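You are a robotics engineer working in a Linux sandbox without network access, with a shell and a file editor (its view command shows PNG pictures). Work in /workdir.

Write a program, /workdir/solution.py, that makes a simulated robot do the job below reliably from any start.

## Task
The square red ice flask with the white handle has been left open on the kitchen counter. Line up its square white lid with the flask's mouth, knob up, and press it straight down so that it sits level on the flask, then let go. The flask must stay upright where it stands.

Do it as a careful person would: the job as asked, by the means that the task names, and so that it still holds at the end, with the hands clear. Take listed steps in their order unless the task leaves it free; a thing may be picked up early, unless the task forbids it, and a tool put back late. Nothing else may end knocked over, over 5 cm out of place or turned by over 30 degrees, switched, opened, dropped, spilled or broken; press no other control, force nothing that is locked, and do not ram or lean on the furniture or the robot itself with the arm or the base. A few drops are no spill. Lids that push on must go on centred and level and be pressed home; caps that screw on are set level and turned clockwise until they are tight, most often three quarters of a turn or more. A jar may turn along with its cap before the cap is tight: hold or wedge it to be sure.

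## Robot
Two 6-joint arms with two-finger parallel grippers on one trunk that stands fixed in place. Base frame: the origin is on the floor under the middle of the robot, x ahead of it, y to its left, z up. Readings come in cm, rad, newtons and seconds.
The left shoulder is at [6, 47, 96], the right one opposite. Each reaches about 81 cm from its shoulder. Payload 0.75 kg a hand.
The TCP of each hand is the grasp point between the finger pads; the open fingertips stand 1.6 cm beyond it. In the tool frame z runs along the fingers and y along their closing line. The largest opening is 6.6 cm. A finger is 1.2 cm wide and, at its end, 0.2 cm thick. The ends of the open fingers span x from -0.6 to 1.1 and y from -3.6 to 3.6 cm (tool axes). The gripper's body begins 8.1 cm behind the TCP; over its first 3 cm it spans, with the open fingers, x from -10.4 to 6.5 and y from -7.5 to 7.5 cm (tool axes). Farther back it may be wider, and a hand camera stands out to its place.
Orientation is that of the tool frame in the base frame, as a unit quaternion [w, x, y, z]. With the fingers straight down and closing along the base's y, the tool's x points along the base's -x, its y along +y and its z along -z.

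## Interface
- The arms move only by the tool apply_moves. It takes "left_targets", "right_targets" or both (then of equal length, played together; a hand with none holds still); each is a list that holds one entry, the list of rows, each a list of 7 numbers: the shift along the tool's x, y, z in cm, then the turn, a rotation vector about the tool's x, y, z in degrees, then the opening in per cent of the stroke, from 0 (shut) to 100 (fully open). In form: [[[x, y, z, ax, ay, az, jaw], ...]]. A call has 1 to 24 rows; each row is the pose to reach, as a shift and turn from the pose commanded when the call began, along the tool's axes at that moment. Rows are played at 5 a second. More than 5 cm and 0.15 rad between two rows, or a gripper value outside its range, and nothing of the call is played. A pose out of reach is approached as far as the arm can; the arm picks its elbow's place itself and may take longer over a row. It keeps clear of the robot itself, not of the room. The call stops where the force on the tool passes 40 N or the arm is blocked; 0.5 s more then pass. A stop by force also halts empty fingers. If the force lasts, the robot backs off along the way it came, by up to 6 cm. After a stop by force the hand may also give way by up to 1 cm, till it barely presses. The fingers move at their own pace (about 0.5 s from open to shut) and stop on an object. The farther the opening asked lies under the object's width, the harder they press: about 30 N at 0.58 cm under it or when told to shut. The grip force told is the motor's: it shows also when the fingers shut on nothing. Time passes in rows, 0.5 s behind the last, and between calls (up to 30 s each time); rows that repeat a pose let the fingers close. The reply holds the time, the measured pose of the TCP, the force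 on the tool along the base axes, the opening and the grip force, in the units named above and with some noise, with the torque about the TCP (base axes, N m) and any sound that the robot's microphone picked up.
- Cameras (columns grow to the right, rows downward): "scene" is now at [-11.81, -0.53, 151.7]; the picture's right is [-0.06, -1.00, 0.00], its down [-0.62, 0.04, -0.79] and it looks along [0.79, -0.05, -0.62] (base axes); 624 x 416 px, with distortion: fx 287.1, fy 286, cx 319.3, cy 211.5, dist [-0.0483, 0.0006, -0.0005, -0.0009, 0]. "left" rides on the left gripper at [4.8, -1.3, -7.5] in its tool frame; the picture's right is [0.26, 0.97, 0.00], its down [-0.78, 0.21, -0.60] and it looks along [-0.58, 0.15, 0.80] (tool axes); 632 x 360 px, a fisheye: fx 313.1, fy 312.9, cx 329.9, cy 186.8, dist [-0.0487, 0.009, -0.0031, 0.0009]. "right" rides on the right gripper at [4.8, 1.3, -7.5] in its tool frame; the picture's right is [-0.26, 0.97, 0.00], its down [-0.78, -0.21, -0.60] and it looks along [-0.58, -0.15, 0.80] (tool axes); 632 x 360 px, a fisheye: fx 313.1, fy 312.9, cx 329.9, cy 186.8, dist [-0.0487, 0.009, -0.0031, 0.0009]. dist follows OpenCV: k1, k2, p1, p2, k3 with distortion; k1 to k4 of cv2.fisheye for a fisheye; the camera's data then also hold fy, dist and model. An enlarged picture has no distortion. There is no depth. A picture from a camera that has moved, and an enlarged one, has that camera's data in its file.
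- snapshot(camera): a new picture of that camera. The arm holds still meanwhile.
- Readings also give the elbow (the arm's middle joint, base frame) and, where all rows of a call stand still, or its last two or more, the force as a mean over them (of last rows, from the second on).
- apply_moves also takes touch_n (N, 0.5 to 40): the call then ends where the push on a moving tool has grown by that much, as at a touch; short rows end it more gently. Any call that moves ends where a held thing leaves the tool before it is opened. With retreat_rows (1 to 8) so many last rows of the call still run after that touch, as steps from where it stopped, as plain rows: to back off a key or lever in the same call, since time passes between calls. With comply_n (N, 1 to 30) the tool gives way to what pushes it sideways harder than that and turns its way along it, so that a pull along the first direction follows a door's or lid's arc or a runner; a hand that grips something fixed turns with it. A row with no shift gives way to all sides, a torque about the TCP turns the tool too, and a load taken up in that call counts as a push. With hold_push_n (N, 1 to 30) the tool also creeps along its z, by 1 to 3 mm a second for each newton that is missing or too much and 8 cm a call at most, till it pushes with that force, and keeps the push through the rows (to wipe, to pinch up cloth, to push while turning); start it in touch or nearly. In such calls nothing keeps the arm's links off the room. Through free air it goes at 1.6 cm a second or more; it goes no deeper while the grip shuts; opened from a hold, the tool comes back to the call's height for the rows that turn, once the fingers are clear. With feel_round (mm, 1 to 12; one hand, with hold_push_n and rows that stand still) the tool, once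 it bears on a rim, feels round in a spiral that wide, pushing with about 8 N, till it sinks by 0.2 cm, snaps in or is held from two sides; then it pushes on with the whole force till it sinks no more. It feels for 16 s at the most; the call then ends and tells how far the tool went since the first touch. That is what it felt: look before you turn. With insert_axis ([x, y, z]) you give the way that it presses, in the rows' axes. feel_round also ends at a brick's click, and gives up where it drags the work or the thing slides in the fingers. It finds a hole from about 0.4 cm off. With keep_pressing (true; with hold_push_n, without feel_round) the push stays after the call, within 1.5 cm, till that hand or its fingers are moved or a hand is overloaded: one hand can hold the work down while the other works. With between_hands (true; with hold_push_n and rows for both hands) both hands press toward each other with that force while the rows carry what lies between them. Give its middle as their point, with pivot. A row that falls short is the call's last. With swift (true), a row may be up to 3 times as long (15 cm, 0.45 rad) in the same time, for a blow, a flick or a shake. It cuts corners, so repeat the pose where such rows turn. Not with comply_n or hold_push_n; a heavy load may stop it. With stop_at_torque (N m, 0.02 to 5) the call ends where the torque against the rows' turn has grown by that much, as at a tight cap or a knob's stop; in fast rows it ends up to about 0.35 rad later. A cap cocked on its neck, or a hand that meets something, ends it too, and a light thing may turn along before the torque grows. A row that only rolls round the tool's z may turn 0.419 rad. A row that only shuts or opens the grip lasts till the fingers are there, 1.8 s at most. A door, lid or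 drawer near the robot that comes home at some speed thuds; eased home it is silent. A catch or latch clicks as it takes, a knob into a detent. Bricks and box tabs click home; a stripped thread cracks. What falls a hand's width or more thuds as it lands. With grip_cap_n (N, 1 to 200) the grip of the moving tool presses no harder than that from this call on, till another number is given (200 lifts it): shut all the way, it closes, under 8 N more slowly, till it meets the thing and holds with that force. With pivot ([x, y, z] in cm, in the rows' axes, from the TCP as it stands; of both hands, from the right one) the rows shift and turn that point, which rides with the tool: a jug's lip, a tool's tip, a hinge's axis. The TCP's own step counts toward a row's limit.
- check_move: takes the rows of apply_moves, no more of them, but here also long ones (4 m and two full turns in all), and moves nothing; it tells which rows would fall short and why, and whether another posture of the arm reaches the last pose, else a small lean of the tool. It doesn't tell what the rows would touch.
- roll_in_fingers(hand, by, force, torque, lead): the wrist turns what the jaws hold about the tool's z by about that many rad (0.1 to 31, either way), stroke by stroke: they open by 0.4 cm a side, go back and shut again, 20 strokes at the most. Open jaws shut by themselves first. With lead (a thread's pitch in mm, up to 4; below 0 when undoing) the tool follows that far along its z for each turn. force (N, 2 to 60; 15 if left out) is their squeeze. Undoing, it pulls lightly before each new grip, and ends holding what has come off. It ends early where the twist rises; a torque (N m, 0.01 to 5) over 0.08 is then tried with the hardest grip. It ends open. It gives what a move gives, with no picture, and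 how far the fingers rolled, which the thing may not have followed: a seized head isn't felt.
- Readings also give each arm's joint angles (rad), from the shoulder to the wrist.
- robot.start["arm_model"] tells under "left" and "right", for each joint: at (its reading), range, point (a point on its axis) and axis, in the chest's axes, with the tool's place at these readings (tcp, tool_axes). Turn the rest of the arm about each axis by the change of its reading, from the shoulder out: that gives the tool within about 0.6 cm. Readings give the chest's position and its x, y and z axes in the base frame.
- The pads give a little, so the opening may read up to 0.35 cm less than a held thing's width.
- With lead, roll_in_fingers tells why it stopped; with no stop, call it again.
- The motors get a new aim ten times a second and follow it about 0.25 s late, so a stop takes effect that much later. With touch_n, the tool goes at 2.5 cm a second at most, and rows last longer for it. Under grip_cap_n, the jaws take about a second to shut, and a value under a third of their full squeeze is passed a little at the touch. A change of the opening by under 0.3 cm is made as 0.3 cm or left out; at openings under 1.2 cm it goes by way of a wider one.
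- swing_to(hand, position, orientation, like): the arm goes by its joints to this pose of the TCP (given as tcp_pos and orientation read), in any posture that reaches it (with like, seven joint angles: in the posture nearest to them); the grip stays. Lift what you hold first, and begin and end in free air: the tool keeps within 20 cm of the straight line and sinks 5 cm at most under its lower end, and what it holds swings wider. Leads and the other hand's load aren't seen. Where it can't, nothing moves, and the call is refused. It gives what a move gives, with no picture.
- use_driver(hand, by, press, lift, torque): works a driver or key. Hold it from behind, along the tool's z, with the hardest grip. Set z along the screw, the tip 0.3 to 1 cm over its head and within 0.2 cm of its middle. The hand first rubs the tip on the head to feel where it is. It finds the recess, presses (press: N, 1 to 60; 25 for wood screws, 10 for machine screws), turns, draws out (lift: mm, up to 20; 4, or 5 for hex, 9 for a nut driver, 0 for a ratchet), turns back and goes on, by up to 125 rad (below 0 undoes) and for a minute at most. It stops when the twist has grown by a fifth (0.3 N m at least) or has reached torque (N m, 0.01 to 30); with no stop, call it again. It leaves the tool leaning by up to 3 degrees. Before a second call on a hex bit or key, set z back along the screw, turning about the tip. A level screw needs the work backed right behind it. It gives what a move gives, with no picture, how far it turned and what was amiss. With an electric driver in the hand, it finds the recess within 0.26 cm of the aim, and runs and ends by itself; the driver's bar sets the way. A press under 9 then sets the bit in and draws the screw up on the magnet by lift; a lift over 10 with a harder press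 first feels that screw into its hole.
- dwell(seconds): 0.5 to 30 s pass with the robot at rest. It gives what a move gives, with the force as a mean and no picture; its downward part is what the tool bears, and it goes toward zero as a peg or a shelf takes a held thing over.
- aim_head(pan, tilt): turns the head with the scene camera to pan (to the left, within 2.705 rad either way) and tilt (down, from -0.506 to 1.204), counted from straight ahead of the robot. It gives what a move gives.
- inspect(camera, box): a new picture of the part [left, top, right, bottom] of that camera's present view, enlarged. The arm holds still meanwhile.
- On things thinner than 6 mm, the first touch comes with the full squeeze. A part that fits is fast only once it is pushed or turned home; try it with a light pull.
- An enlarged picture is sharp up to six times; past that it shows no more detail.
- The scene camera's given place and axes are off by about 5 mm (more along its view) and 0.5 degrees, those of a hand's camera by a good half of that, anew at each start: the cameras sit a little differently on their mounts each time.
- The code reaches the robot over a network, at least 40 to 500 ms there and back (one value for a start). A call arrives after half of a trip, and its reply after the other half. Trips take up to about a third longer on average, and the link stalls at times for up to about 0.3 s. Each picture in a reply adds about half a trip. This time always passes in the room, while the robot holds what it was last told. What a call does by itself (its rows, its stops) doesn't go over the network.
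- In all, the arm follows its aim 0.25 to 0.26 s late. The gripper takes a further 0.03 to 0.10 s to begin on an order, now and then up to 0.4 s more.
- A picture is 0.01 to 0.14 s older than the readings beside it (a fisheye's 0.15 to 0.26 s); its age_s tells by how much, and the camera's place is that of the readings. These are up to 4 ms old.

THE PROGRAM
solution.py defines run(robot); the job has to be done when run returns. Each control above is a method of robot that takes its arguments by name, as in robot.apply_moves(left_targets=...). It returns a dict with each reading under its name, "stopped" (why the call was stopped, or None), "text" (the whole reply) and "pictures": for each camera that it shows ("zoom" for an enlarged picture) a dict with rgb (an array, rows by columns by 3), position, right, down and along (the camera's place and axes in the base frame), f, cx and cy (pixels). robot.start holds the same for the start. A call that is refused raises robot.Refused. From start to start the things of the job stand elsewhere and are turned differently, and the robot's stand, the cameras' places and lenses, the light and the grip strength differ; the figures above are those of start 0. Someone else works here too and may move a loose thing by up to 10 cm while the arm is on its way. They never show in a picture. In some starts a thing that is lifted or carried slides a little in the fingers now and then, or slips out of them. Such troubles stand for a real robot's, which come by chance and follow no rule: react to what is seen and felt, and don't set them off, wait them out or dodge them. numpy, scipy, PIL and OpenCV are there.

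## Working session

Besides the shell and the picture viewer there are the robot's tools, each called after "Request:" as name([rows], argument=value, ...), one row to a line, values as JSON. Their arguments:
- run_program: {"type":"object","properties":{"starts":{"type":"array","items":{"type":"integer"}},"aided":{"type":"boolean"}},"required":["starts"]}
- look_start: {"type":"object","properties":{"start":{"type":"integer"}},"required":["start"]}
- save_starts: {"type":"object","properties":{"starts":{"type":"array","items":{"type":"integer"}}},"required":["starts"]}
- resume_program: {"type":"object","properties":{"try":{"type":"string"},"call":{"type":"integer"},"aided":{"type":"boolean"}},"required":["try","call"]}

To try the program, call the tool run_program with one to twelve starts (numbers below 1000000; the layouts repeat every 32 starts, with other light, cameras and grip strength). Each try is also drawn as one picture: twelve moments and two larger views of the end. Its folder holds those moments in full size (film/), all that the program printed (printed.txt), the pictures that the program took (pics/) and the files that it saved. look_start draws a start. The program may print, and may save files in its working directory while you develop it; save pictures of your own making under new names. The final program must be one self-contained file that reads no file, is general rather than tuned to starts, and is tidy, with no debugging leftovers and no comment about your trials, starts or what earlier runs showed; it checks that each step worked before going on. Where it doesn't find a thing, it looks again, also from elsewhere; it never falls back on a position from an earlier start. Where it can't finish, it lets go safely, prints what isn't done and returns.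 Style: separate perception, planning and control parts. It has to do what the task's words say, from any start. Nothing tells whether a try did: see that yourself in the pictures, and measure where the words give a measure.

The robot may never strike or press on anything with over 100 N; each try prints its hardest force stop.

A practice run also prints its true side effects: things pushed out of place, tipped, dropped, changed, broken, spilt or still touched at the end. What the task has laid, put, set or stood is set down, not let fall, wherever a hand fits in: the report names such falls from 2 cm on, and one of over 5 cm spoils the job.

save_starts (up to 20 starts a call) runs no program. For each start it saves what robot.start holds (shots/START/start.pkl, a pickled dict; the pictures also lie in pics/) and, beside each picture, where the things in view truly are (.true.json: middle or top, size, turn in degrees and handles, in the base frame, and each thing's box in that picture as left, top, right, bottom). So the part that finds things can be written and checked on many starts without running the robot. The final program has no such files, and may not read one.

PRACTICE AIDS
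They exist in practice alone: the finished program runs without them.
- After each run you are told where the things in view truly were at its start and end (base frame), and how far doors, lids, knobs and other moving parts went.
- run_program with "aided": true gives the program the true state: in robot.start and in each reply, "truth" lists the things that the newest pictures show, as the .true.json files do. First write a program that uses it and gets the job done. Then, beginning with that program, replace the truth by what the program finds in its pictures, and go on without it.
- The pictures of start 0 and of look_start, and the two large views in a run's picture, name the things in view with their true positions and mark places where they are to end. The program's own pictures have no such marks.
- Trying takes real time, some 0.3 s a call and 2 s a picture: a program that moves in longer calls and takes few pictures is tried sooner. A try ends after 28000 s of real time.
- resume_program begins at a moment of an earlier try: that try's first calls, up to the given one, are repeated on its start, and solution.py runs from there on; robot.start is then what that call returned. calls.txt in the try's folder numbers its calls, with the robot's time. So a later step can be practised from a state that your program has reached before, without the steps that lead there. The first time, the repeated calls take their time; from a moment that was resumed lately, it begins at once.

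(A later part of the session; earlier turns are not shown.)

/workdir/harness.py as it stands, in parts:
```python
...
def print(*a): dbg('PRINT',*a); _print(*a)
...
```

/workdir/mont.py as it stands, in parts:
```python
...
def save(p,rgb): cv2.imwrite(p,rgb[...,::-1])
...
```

View /workdir/runs/036_start8017/film.png

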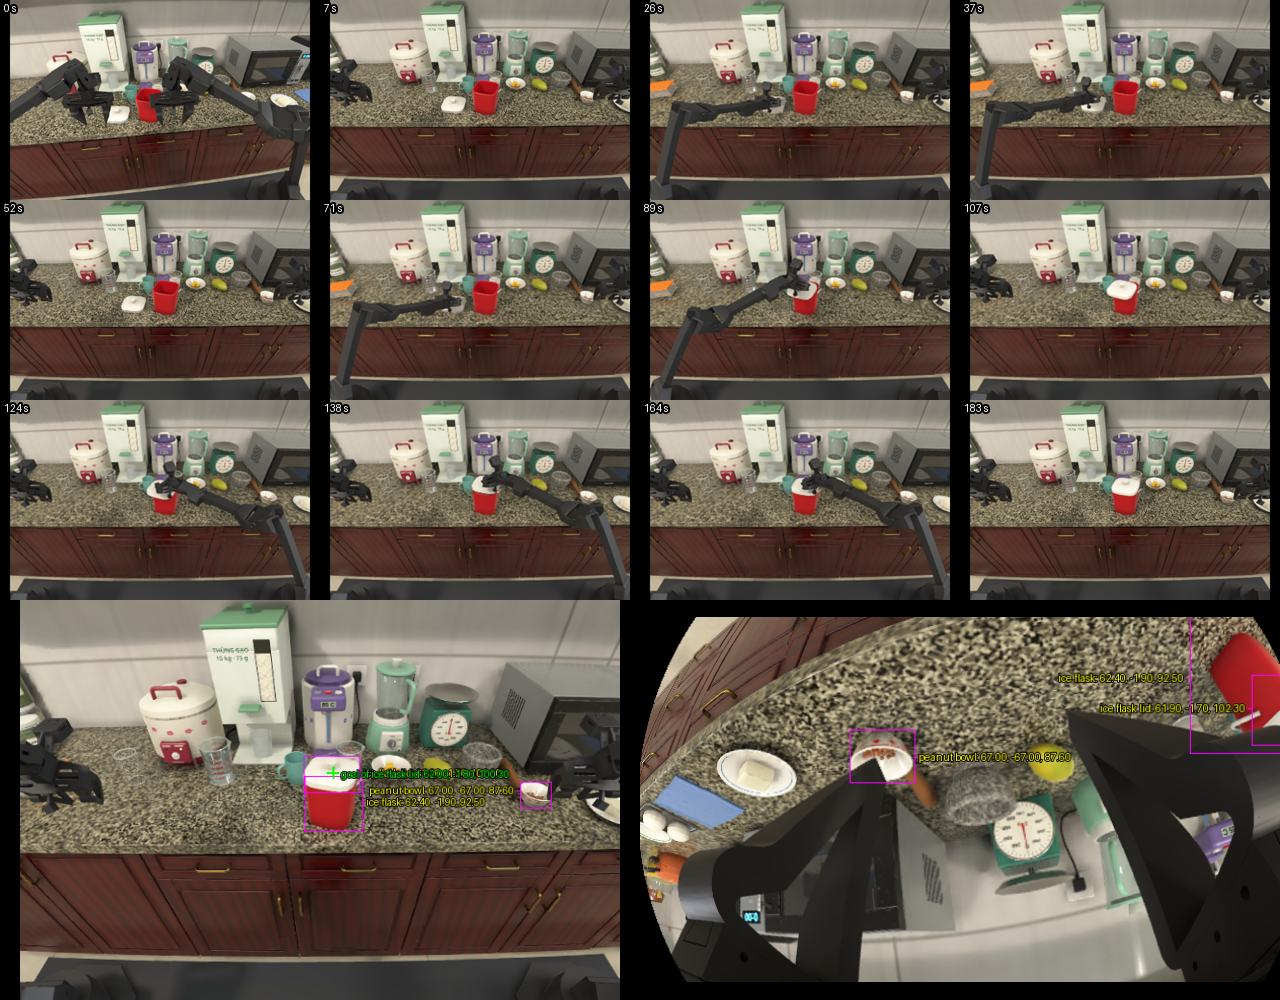

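Request:
run_program(starts=[8022,8023,8024,8025,8026,8027,8028,8029,8030,8031])

```text
start 8022: the program ran to its end; ended at 200 s after 122 calls; force stops 0; side effects: none; picture: runs/037_start8022/film.png
truly, at the start (base frame, cm): ice flask lid middle [62.8, 16.9, 87.2], turned 91.0 degrees; ice flask middle [70.3, -14.3, 92.5], turned -105.0 degrees
truly, at the end (base frame, cm): ice flask lid middle [69.8, -14.1, 102.3], turned 74.0 degrees; ice flask middle [70.3, -14.3, 92.5], turned -105.0 degrees
truly, parts that move: rice dispenser lever slides from 0 (shut) to 30 (open) mm: -0 at the start, -0 to -0 on the way, -0 at the end; chopstick drawer slides from 0 (shut) to 360 (open) mm: 0 at the start, 0 to 0 on the way, 0 at the end; spoon drawer slides from 0 (shut) to 360 (open) mm: 0 at the start, 0 to 0 on the way, 0 at the end; unlock button slides from 0 (shut) to 3 (open) mm: -0 at the start, -0 to -0 on the way, -0 at the end; dispense button slides from 0 (shut) to 3 (open) mm: -0 at the start, -0 to -0 on the way, -0 at the end; reboil button slides from 0 (shut) to 3 (open) mm: -0 at the start, -0 to -0 on the way, -0 at the end; blender dial turns from 0 (shut) to 120 (open) degrees: 0 at the start, 0 to 0 on the way, 0 at the end; blender paddle turns from 0 (shut) to 360 (open) degrees: 0 at the start, 0 to 0 on the way, 0 at the end
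Starting afresh: the lid isn't where it was.
Starting afresh: the lid has slipped out of the fingers.
Starting afresh: the lid has slipped out of the fingers.
The lid is pressed onto the flask.

start 8023: the program ran to its end; ended at 156 s after 101 calls; force stops 1, the hardest at 40 N; side effects: none; picture: runs/037_start8023/film.png
truly, at the start (base frame, cm): ice flask lid middle [57.3, 23.3, 87.2], turned -95.0 degrees; ice flask middle [64.2, -15.0, 92.5], turned 52.0 degrees
truly, at the end (base frame, cm): ice flask lid middle [64.2, -15.0, 102.3], turned -128.0 degrees; ice flask middle [64.2, -15.0, 92.5], turned 52.0 degrees; peanut bowl middle [67.0, -67.0, 87.6], turned 0.0 degrees
truly, parts that move: rice dispenser lever slides from 0 (shut) to 30 (open) mm: -0 at the start, -0 to -0 on the way, -0 at the end; chopstick drawer slides from 0 (shut) to 360 (open) mm: 0 at the start, 0 to 0 on the way, 0 at the end; spoon drawer slides from 0 (shut) to 360 (open) mm: 0 at the start, 0 to 0 on the way, 0 at the end; cook button slides from 0 (shut) to 3 (open) mm: -0 at the start, -0 to -0 on the way, -0 at the end; unlock button slides from 0 (shut) to 3 (open) mm: -0 at the start, -0 to -0 on the way, -0 at the end; dispense button slides from 0 (shut) to 3 (open) mm: -0 at the start, -0 to -0 on the way, -0 at the end; reboil button slides from 0 (shut) to 3 (open) mm: -0 at the start, -0 to -0 on the way, -0 at the end; blender dial turns from 0 (shut) to 120 (open) degrees: 0 at the start, 0 to 0 on the way, 0 at the end
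Starting afresh: the lid isn't where it was.
The lid is pressed onto the flask.

start 8024: the program ran to its end; ended at 187 s after 125 calls; force stops 0; side effects: none; picture: runs/037_start8024/film.png
truly, at the start (base frame, cm): ice flask lid middle [57.5, 22.6, 87.2], turned -153.0 degrees; ice flask middle [62.0, -8.7, 92.5], turned -173.0 degrees
truly, at the end (base frame, cm): ice flask lid middle [62.0, -8.4, 102.3], turned -172.0 degrees; ice flask middle [62.0, -8.7, 92.5], turned -173.0 degrees; peanut bowl middle [67.0, -62.0, 87.6], turned 0.0 degrees
truly, parts that move: rice dispenser lever slides from 0 (shut) to 30 (open) mm: -0 at the start, -0 to -0 on the way, -0 at the end; chopstick drawer slides from 0 (shut) to 360 (open) mm: 0 at the start, 0 to 0 on the way, 0 at the end; spoon drawer slides from 0 (shut) to 360 (open) mm: 0 at the start, 0 to 0 on the way, 0 at the end; unlock button slides from 0 (shut) to 3 (open) mm: -0 at the start, -0 to -0 on the way, -0 at the end; dispense button slides from 0 (shut) to 3 (open) mm: -0 at the start, -0 to -0 on the way, -0 at the end; reboil button slides from 0 (shut) to 3 (open) mm: -0 at the start, -0 to -0 on the way, -0 at the end; cook button slides from 0 (shut) to 3 (open) mm: -0 at the start, -0 to -0 on the way, -0 at the end; blender dial turns from 0 (shut) to 120 (open) degrees: 0 at the start, 0 to 0 on the way, 0 at the end
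Starting afresh: the lid has slipped out of the fingers.
Starting afresh: the lid isn't where it was.
The lid is pressed onto the flask.

start 8025: the program ran to its end; ended at 234 s after 139 calls; force stops 0; side effects: none; picture: runs/037_start8025/film.png
truly, at the start (base frame, cm): ice flask lid middle [61.6, 20.0, 87.2], turned -107.0 degrees; ice flask middle [63.0, -7.6, 92.5], turned -162.0 degrees
truly, at the end (base frame, cm): ice flask lid middle [63.0, -7.1, 102.3], turned -72.0 degrees; ice flask middle [63.1, -7.6, 92.5], turned -162.0 degrees; peanut bowl middle [67.0, -62.0, 87.6], turned 0.0 degrees
truly, parts that move: rice dispenser lever slides from 0 (shut) to 30 (open) mm: -0 at the start, -0 to -0 on the way, -0 at the end; chopstick drawer slides from 0 (shut) to 360 (open) mm: 0 at the start, 0 to 0 on the way, 0 at the end; spoon drawer slides from 0 (shut) to 360 (open) mm: 0 at the start, 0 to 0 on the way, 0 at the end; cook button slides from 0 (shut) to 3 (open) mm: -0 at the start, -0 to -0 on the way, -0 at the end; unlock button slides from 0 (shut) to 3 (open) mm: -0 at the start, -0 to -0 on the way, -0 at the end; dispense button slides from 0 (shut) to 3 (open) mm: -0 at the start, -0 to -0 on the way, -0 at the end; reboil button slides from 0 (shut) to 3 (open) mm: -0 at the start, -0 to -0 on the way, -0 at the end; blender dial turns from 0 (shut) to 120 (open) degrees: 0 at the start, 0 to 0 on the way, 0 at the end
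Starting afresh: the lid has slipped out of the fingers.
The lid is pressed onto the flask.

start 8026: the program ran to its end; ended at 145 s after 89 calls; force stops 0; side effects: none; picture: runs/037_start8026/film.png
truly, at the start (base frame, cm): ice flask lid middle [58.6, 31.4, 87.2], turned -168.0 degrees; ice flask middle [59.0, -12.8, 92.5], turned -38.0 degrees
truly, at the end (base frame, cm): ice flask lid middle [58.8, -13.1, 102.3], turned 142.0 degrees; ice flask middle [59.0, -12.8, 92.5], turned -38.0 degrees; peanut bowl middle [67.0, -62.0, 87.6], turned 0.0 degrees
truly, parts that move: rice dispenser lever slides from 0 (shut) to 30 (open) mm: -0 at the start, -0 to -0 on the way, -0 at the end; chopstick drawer slides from 0 (shut) to 360 (open) mm: 0 at the start, 0 to 0 on the way, 0 at the end; cook button slides from 0 (shut) to 3 (open) mm: -0 at the start, -0 to -0 on the way, -0 at the end; spoon drawer slides from 0 (shut) to 360 (open) mm: 0 at the start, 0 to 0 on the way, 0 at the end; unlock button slides from 0 (shut) to 3 (open) mm: -0 at the start, -0 to -0 on the way, -0 at the end; dispense button slides from 0 (shut) to 3 (open) mm: -0 at the start, -0 to -0 on the way, -0 at the end; reboil button slides from 0 (shut) to 3 (open) mm: -0 at the start, -0 to -0 on the way, -0 at the end; blender dial turns from 0 (shut) to 120 (open) degrees: 0 at the start, 0 to 0 on the way, 0 at the end
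The lid is pressed onto the flask.

start 8027: the program ran to its end; ended at 152 s after 108 calls; force stops 0; side effects: none; picture: runs/037_start8027/film.png
truly, at the start (base frame, cm): ice flask lid middle [56.0, 12.9, 87.2], turned 109.0 degrees; ice flask middle [62.1, -8.2, 92.5], turned 82.0 degrees
truly, at the end (base frame, cm): ice flask lid middle [62.6, -8.3, 102.3], turned 83.0 degrees; ice flask middle [62.1, -8.2, 92.5], turned 82.0 degrees; peanut bowl middle [67.0, -67.0, 87.6], turned 0.0 degrees
truly, parts that move: spoon drawer slides from 0 (shut) to 360 (open) mm: 0 at the start, 0 to 0 on the way, 0 at the end; chopstick drawer slides from 0 (shut) to 360 (open) mm: 0 at the start, 0 to 0 on the way, 0 at the end; rice dispenser lever slides from 0 (shut) to 30 (open) mm: -0 at the start, -0 to -0 on the way, -0 at the end; unlock button slides from 0 (shut) to 3 (open) mm: -0 at the start, -0 to -0 on the way, -0 at the end; dispense button slides from 0 (shut) to 3 (open) mm: -0 at the start, -0 to -0 on the way, -0 at the end; reboil button slides from 0 (shut) to 3 (open) mm: -0 at the start, -0 to -0 on the way, -0 at the end; blender dial turns from 0 (shut) to 120 (open) degrees: 0 at the start, 0 to 0 on the way, 0 at the end
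Starting afresh: the lid isn't where it was.
The lid is pressed onto the flask.

start 8028: the program ran to its end; ended at 194 s after 114 calls; force stops 1, the hardest at 40 N; side effects: none; picture: runs/037_start8028/film.png
truly, at the start (base frame, cm): ice flask lid middle [64.3, 11.3, 87.2], turned 88.0 degrees; ice flask middle [63.8, -15.5, 92.5], turned 123.0 degrees
truly, at the end (base frame, cm): ice flask lid middle [63.9, -15.3, 102.3], turned 33.0 degrees; ice flask middle [63.8, -15.5, 92.5], turned 123.0 degrees; peanut bowl middle [67.0, -67.0, 87.6], turned 0.0 degrees
truly, parts that move: rice dispenser lever slides from 0 (shut) to 30 (open) mm: -0 at the start, -0 to -0 on the way, -0 at the end; unlock button slides from 0 (shut) to 3 (open) mm: -0 at the start, -0 to -0 on the way, -0 at the end; chopstick drawer slides from 0 (shut) to 360 (open) mm: 0 at the start, 0 to 0 on the way, 0 at the end; spoon drawer slides from 0 (shut) to 360 (open) mm: 0 at the start, 0 to 0 on the way, 0 at the end; dispense button slides from 0 (shut) to 3 (open) mm: -0 at the start, -0 to -0 on the way, -0 at the end; reboil button slides from 0 (shut) to 3 (open) mm: -0 at the start, -0 to -0 on the way, -0 at the end; blender dial turns from 0 (shut) to 120 (open) degrees: 0 at the start, 0 to 0 on the way, 0 at the end; blender paddle turns from 0 (shut) to 360 (open) degrees: 0 at the start, 0 to 0 on the way, 0 at the end
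Starting afresh: the lid has slipped out of the fingers.
The lid is pressed onto the flask.

start 8029: the program ran to its end; ended at 230 s after 119 calls; force stops 0; side effects: none; picture: runs/037_start8029/film.png
truly, at the start (base frame, cm): ice flask lid middle [59.3, 27.0, 87.2], turned -160.0 degrees; ice flask middle [65.9, -15.6, 92.5], turned 11.0 degrees
truly, at the end (base frame, cm): ice flask lid middle [66.0, -15.9, 102.3], turned -169.0 degrees; ice flask middle [65.9, -15.6, 92.5], turned 11.0 degrees; peanut bowl middle [67.0, -67.0, 87.6], turned 0.0 degrees
truly, parts that move: rice dispenser lever slides from 0 (shut) to 30 (open) mm: -0 at the start, -0 to -0 on the way, -0 at the end; chopstick drawer slides from 0 (shut) to 360 (open) mm: 0 at the start, 0 to 0 on the way, 0 at the end; spoon drawer slides from 0 (shut) to 360 (open) mm: 0 at the start, 0 to 0 on the way, 0 at the end; cook button slides from 0 (shut) to 3 (open) mm: -0 at the start, -0 to -0 on the way, -0 at the end; unlock button slides from 0 (shut) to 3 (open) mm: -0 at the start, -0 to -0 on the way, -0 at the end; dispense button slides from 0 (shut) to 3 (open) mm: -0 at the start, -0 to -0 on the way, -0 at the end; reboil button slides from 0 (shut) to 3 (open) mm: -0 at the start, -0 to -0 on the way, -0 at the end; blender dial turns from 0 (shut) to 120 (open) degrees: 0 at the start, 0 to 0 on the way, 0 at the end
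Starting afresh: the lid isn't where it was.
Starting afresh: the lid has slipped out of the fingers.
The lid is pressed onto the flask.

start 8030: the program ran to its end; ended at 124 s after 85 calls; force stops 0; side effects: none; picture: runs/037_start8030/film.png
truly, at the start (base frame, cm): ice flask lid middle [59.4, 17.0, 87.2], turned 111.0 degrees; ice flask middle [57.4, -11.4, 92.5], turned 101.0 degrees
truly, at the end (base frame, cm): ice flask lid middle [57.5, -11.5, 102.3], turned 101.0 degrees; ice flask middle [57.4, -11.4, 92.5], turned 101.0 degrees; peanut bowl middle [67.0, -62.0, 87.6], turned 0.0 degrees
truly, parts that move: rice dispenser lever slides from 0 (shut) to 30 (open) mm: -0 at the start, -0 to -0 on the way, -0 at the end; chopstick drawer slides from 0 (shut) to 360 (open) mm: 0 at the start, 0 to 0 on the way, 0 at the end; spoon drawer slides from 0 (shut) to 360 (open) mm: 0 at the start, 0 to 0 on the way, 0 at the end; unlock button slides from 0 (shut) to 3 (open) mm: -0 at the start, -0 to -0 on the way, -0 at the end; dispense button slides from 0 (shut) to 3 (open) mm: -0 at the start, -0 to -0 on the way, -0 at the end; reboil button slides from 0 (shut) to 3 (open) mm: -0 at the start, -0 to -0 on the way, -0 at the end; blender dial turns from 0 (shut) to 120 (open) degrees: 0 at the start, 0 to 0 on the way, 0 at the end
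The lid is pressed onto the flask.

start 8031: the program ran to its end; ended at 223 s after 150 calls; force stops 0; side effects: none; picture: runs/037_start8031/film.png
truly, at the start (base frame, cm): ice flask lid middle [60.8, 19.9, 87.2], turned 173.0 degrees; ice flask middle [63.5, -6.0, 92.5], turned -110.0 degrees
truly, at the end (base frame, cm): ice flask lid middle [63.0, -6.2, 102.3], turned 159.0 degrees; ice flask middle [63.5, -6.0, 92.5], turned -110.0 degrees; peanut bowl middle [67.0, -57.0, 87.6], turned 0.0 degrees
truly, parts that move: rice dispenser lever slides from 0 (shut) to 30 (open) mm: -0 at the start, -0 to -0 on the way, -0 at the end; spoon drawer slides from 0 (shut) to 360 (open) mm: 0 at the start, 0 to 0 on the way, 0 at the end; chopstick drawer slides from 0 (shut) to 360 (open) mm: 0 at the start, 0 to 0 on the way, 0 at the end; blender dial turns from 0 (shut) to 120 (open) degrees: 0 at the start, 0 to 0 on the way, 0 at the end; blender paddle turns from 0 (shut) to 360 (open) degrees: 0 at the start, 0 to 0 on the way, 0 at the end
Starting afresh: the lid isn't where it was.
The lid is pressed onto the flask.
```

```bash
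cd /workdir && ls runs/037_start8031 runs/037_start8031/film | head -40 && cat > /tmp/meas.py <<'E'
import numpy as np
# start: lid x,y,z,yaw ; flask start x,y,yaw ; flask end x,y,yaw
D={
8011:(60.7,-1.7,102.3,-8, 60.9,-2.2,173, 60.9,-2.2,173),
8012:(65.9,-6.5,102.3,170, 66.4,-6.4,-100, 66.4,-6.4,-100),
8013:(66.6,-17.2,102.3,-105, 66.2,-17.3,75, 66.2,-17.3,75),
8014:(57.2,-6.6,102.3,112, 57.3,-7,-158, 57.3,-7,-158),
8015:(58.3,-15.3,102.3,-136, 58.3,-15.6,134, 58.3,-15.6,134),
8016:(58.1,-17.2,102.3,66, 58.8,-17.3,-114, 58.8,-17.3,-114),
8017:(61.9,-1.7,102.3,164, 62.4,-1.9,-107, 62.4,-1.9,-107),
8018:(60.4,-4.3,102.3,-123, 60.1,-4.9,147, 60.1,-4.9,147),
8019:(57,-21,102.3,-106, 56.7,-21,74, 56.7,-21,74),
8020:(64.9,-20.7,102.3,6, 64.6,-20.8,96, 64.6,-20.8,96),
8021:(62.7,-7.7,102.3,-4, 62.4,-7.6,85, 62.4,-7.6,86),
8022:(69.8,-14.1,102.3,74, 70.3,-14.3,-105, 70.3,-14.3,-105),
8023:(64.2,-15,102.3,-128, 64.2,-15,52, 64.2,-15,52),
8024:(62,-8.4,102.3,-172, 62,-8.7,-173, 62,-8.7,-173),
8025:(63,-7.1,102.3,-72, 63,-7.6,-162, 63.1,-7.6,-162),
8026:(58.8,-13.1,102.3,142, 59,-12.8,-38, 59,-12.8,-38),
8027:(62.6,-8.3,102.3,83, 62.1,-8.2,82, 62.1,-8.2,82),
8028:(63.9,-15.3,102.3,33, 63.8,-15.5,123, 63.8,-15.5,123),
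8029:(66,-15.9,102.3,-169, 65.9,-15.6,11, 65.9,-15.6,11),
8030:(57.5,-11.5,102.3,101, 57.4,-11.4,101, 57.4,-11.4,101),
8031:(63,-6.2,102.3,159, 63.5,-6,-110, 63.5,-6,-110),
}
for s,(x,y,z,a,fx0,fy0,fa0,fx,fy,fa) in D.items():
    r=np.radians(fa); g=np.array([fx+0.4*np.sin(r), fy-0.4*np.cos(r)])
    print(s,'off %.2f'%np.hypot(x-g[0],y-g[1]),'z',z,'yaw',(a-fa+45)%90-45,'flask moved %.1f'%np.hypot(fx-fx0,fy-fy0))
E
python3 /tmp/meas.py; echo; echo slips tries: $(grep -l slipped runs/03[567]_*/printed.txt | wc -l) slips: $(cat runs/03[567]_*/printed.txt | grep -c slipped); echo moved tries: $(grep -l "isn't where" runs/03[567]_*/printed.txt | wc -l); grep -c slipped runs/03[567]_*/printed.txt | grep -v ':0'
```

```text
runs/037_start8031:
calls.txt
film
film.png
pics
printed.txt
solution.py

runs/037_start8031/film:
00_0s.png
01_6s.png
02_26s.png
03_41s.png
04_58s.png
05_75s.png
06_103s.png
07_123s.png
08_149s.png
09_168s.png
10_201s.png
11_223s.png
8011 off 0.27 z 102.3 yaw -1 flask moved 0.0
8012 off 0.20 z 102.3 yaw 0 flask moved 0.0
8013 off 0.20 z 102.3 yaw 0 flask moved 0.0
8014 off 0.06 z 102.3 yaw 0 flask moved 0.0
8015 off 0.29 z 102.3 yaw 0 flask moved 0.0
8016 off 0.34 z 102.3 yaw 0 flask moved 0.0
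8017 off 0.14 z 102.3 yaw 1 flask moved 0.0
8018 off 0.28 z 102.3 yaw 0 flask moved 0.0
8019 off 0.14 z 102.3 yaw 0 flask moved 0.0
8020 off 0.11 z 102.3 yaw 0 flask moved 0.0
8021 off 0.12 z 102.3 yaw 0 flask moved 0.0
8022 off 0.15 z 102.3 yaw -1 flask moved 0.0
8023 off 0.40 z 102.3 yaw 0 flask moved 0.0
8024 off 0.11 z 102.3 yaw 1 flask moved 0.0
8025 off 0.12 z 102.3 yaw 0 flask moved 0.1
8026 off 0.05 z 102.3 yaw 0 flask moved 0.0
8027 off 0.11 z 102.3 yaw 1 flask moved 0.0
8028 off 0.24 z 102.3 yaw 0 flask moved 0.0
8029 off 0.10 z 102.3 yaw 0 flask moved 0.0
8030 off 0.34 z 102.3 yaw 0 flask moved 0.0
8031 off 0.36 z 102.3 yaw -1 flask moved 0.0

slips tries: 8 slips: 9
moved tries: 13
runs/035_start8001/printed.txt:1
runs/035_start8009/printed.txt:1
runs/036_start8017/printed.txt:1
runs/037_start8022/printed.txt:2
runs/037_start8024/printed.txt:1
runs/037_start8025/printed.txt:1
runs/037_start8028/printed.txt:1
runs/037_start8029/printed.txt:1
```

```bash
cd /workdir && cat > /tmp/ends.py <<'E'
from PIL import Image, ImageDraw
import glob
ds=sorted(glob.glob('runs/037_*'))
W,H=320,300
out=Image.new('RGB',(W*5,H*2))
for i,d in enumerate(ds):
    f=sorted(glob.glob(d+'/film/*.png'))[-1]
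    im=Image.open(f).convert('RGB')
    import numpy as np
    a=np.asarray(im).astype(int)
    red=(a[...,0]>130)&(a[...,1]<55)&(a[...,2]<60)
    import cv2
    n,l,st,c=cv2.connectedComponentsWithStats(red.astype('uint8'))
    k=1+np.argmax(st[1:,4]); cx,cy=c[k]
    s=im.size[0]/624
    box=(int(cx-64*s),int(cy-75*s),int(cx+64*s),int(cy+45*s))
    t=im.crop(box).resize((W,H),Image.LANCZOS)
    ImageDraw.Draw(t).text((4,4),d[-4:],fill=(255,255,0))
    out.paste(t,((i%5)*W,(i//5)*H))
out.save('/workdir/ends_037.png')
E
python3 /tmp/ends.py; md5sum solution.py runs/037_start8031/solution.py; grep -nE "open\(|pickle|np\.load|imread|imwrite|truth|start [0-9]|TODO|debug" solution.py
```

```text
121e85d53466b10b33b0b2ff9c2f25b7  solution.py
121e85d53466b10b33b0b2ff9c2f25b7  runs/037_start8031/solution.py
```

View /workdir/ends_037.png

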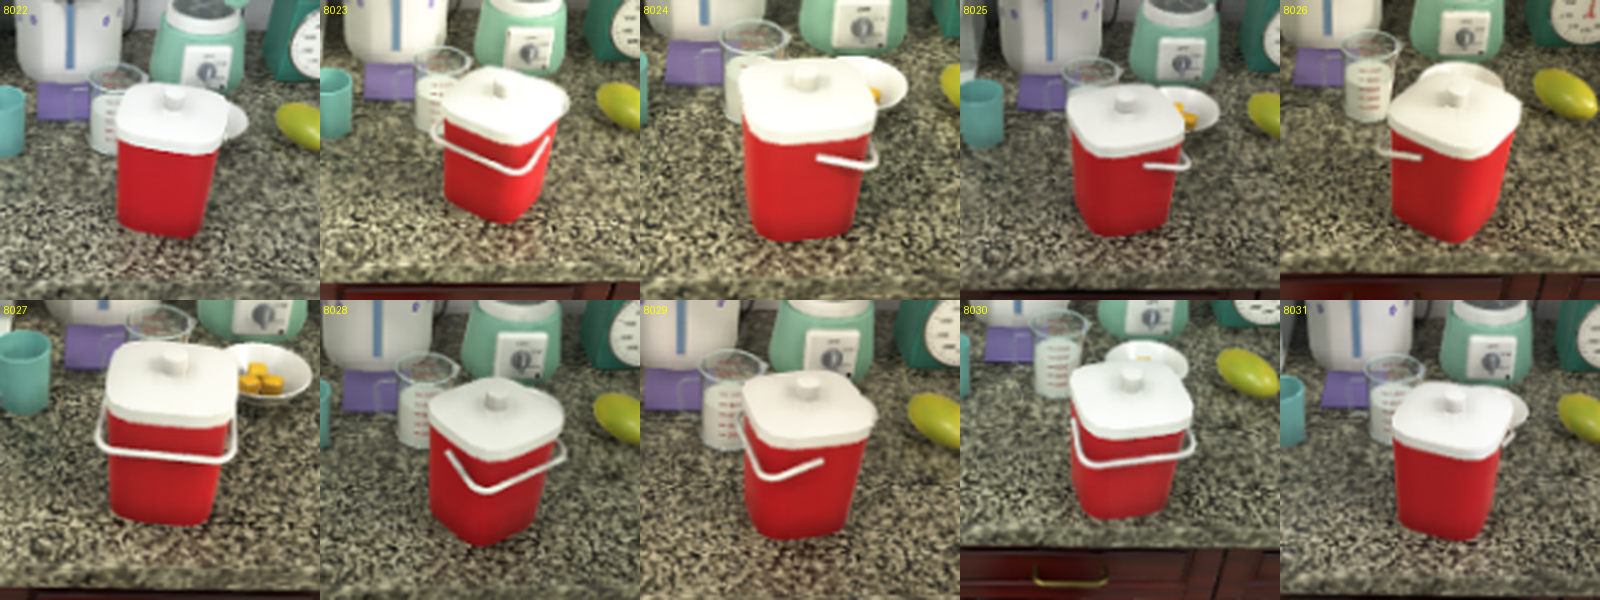

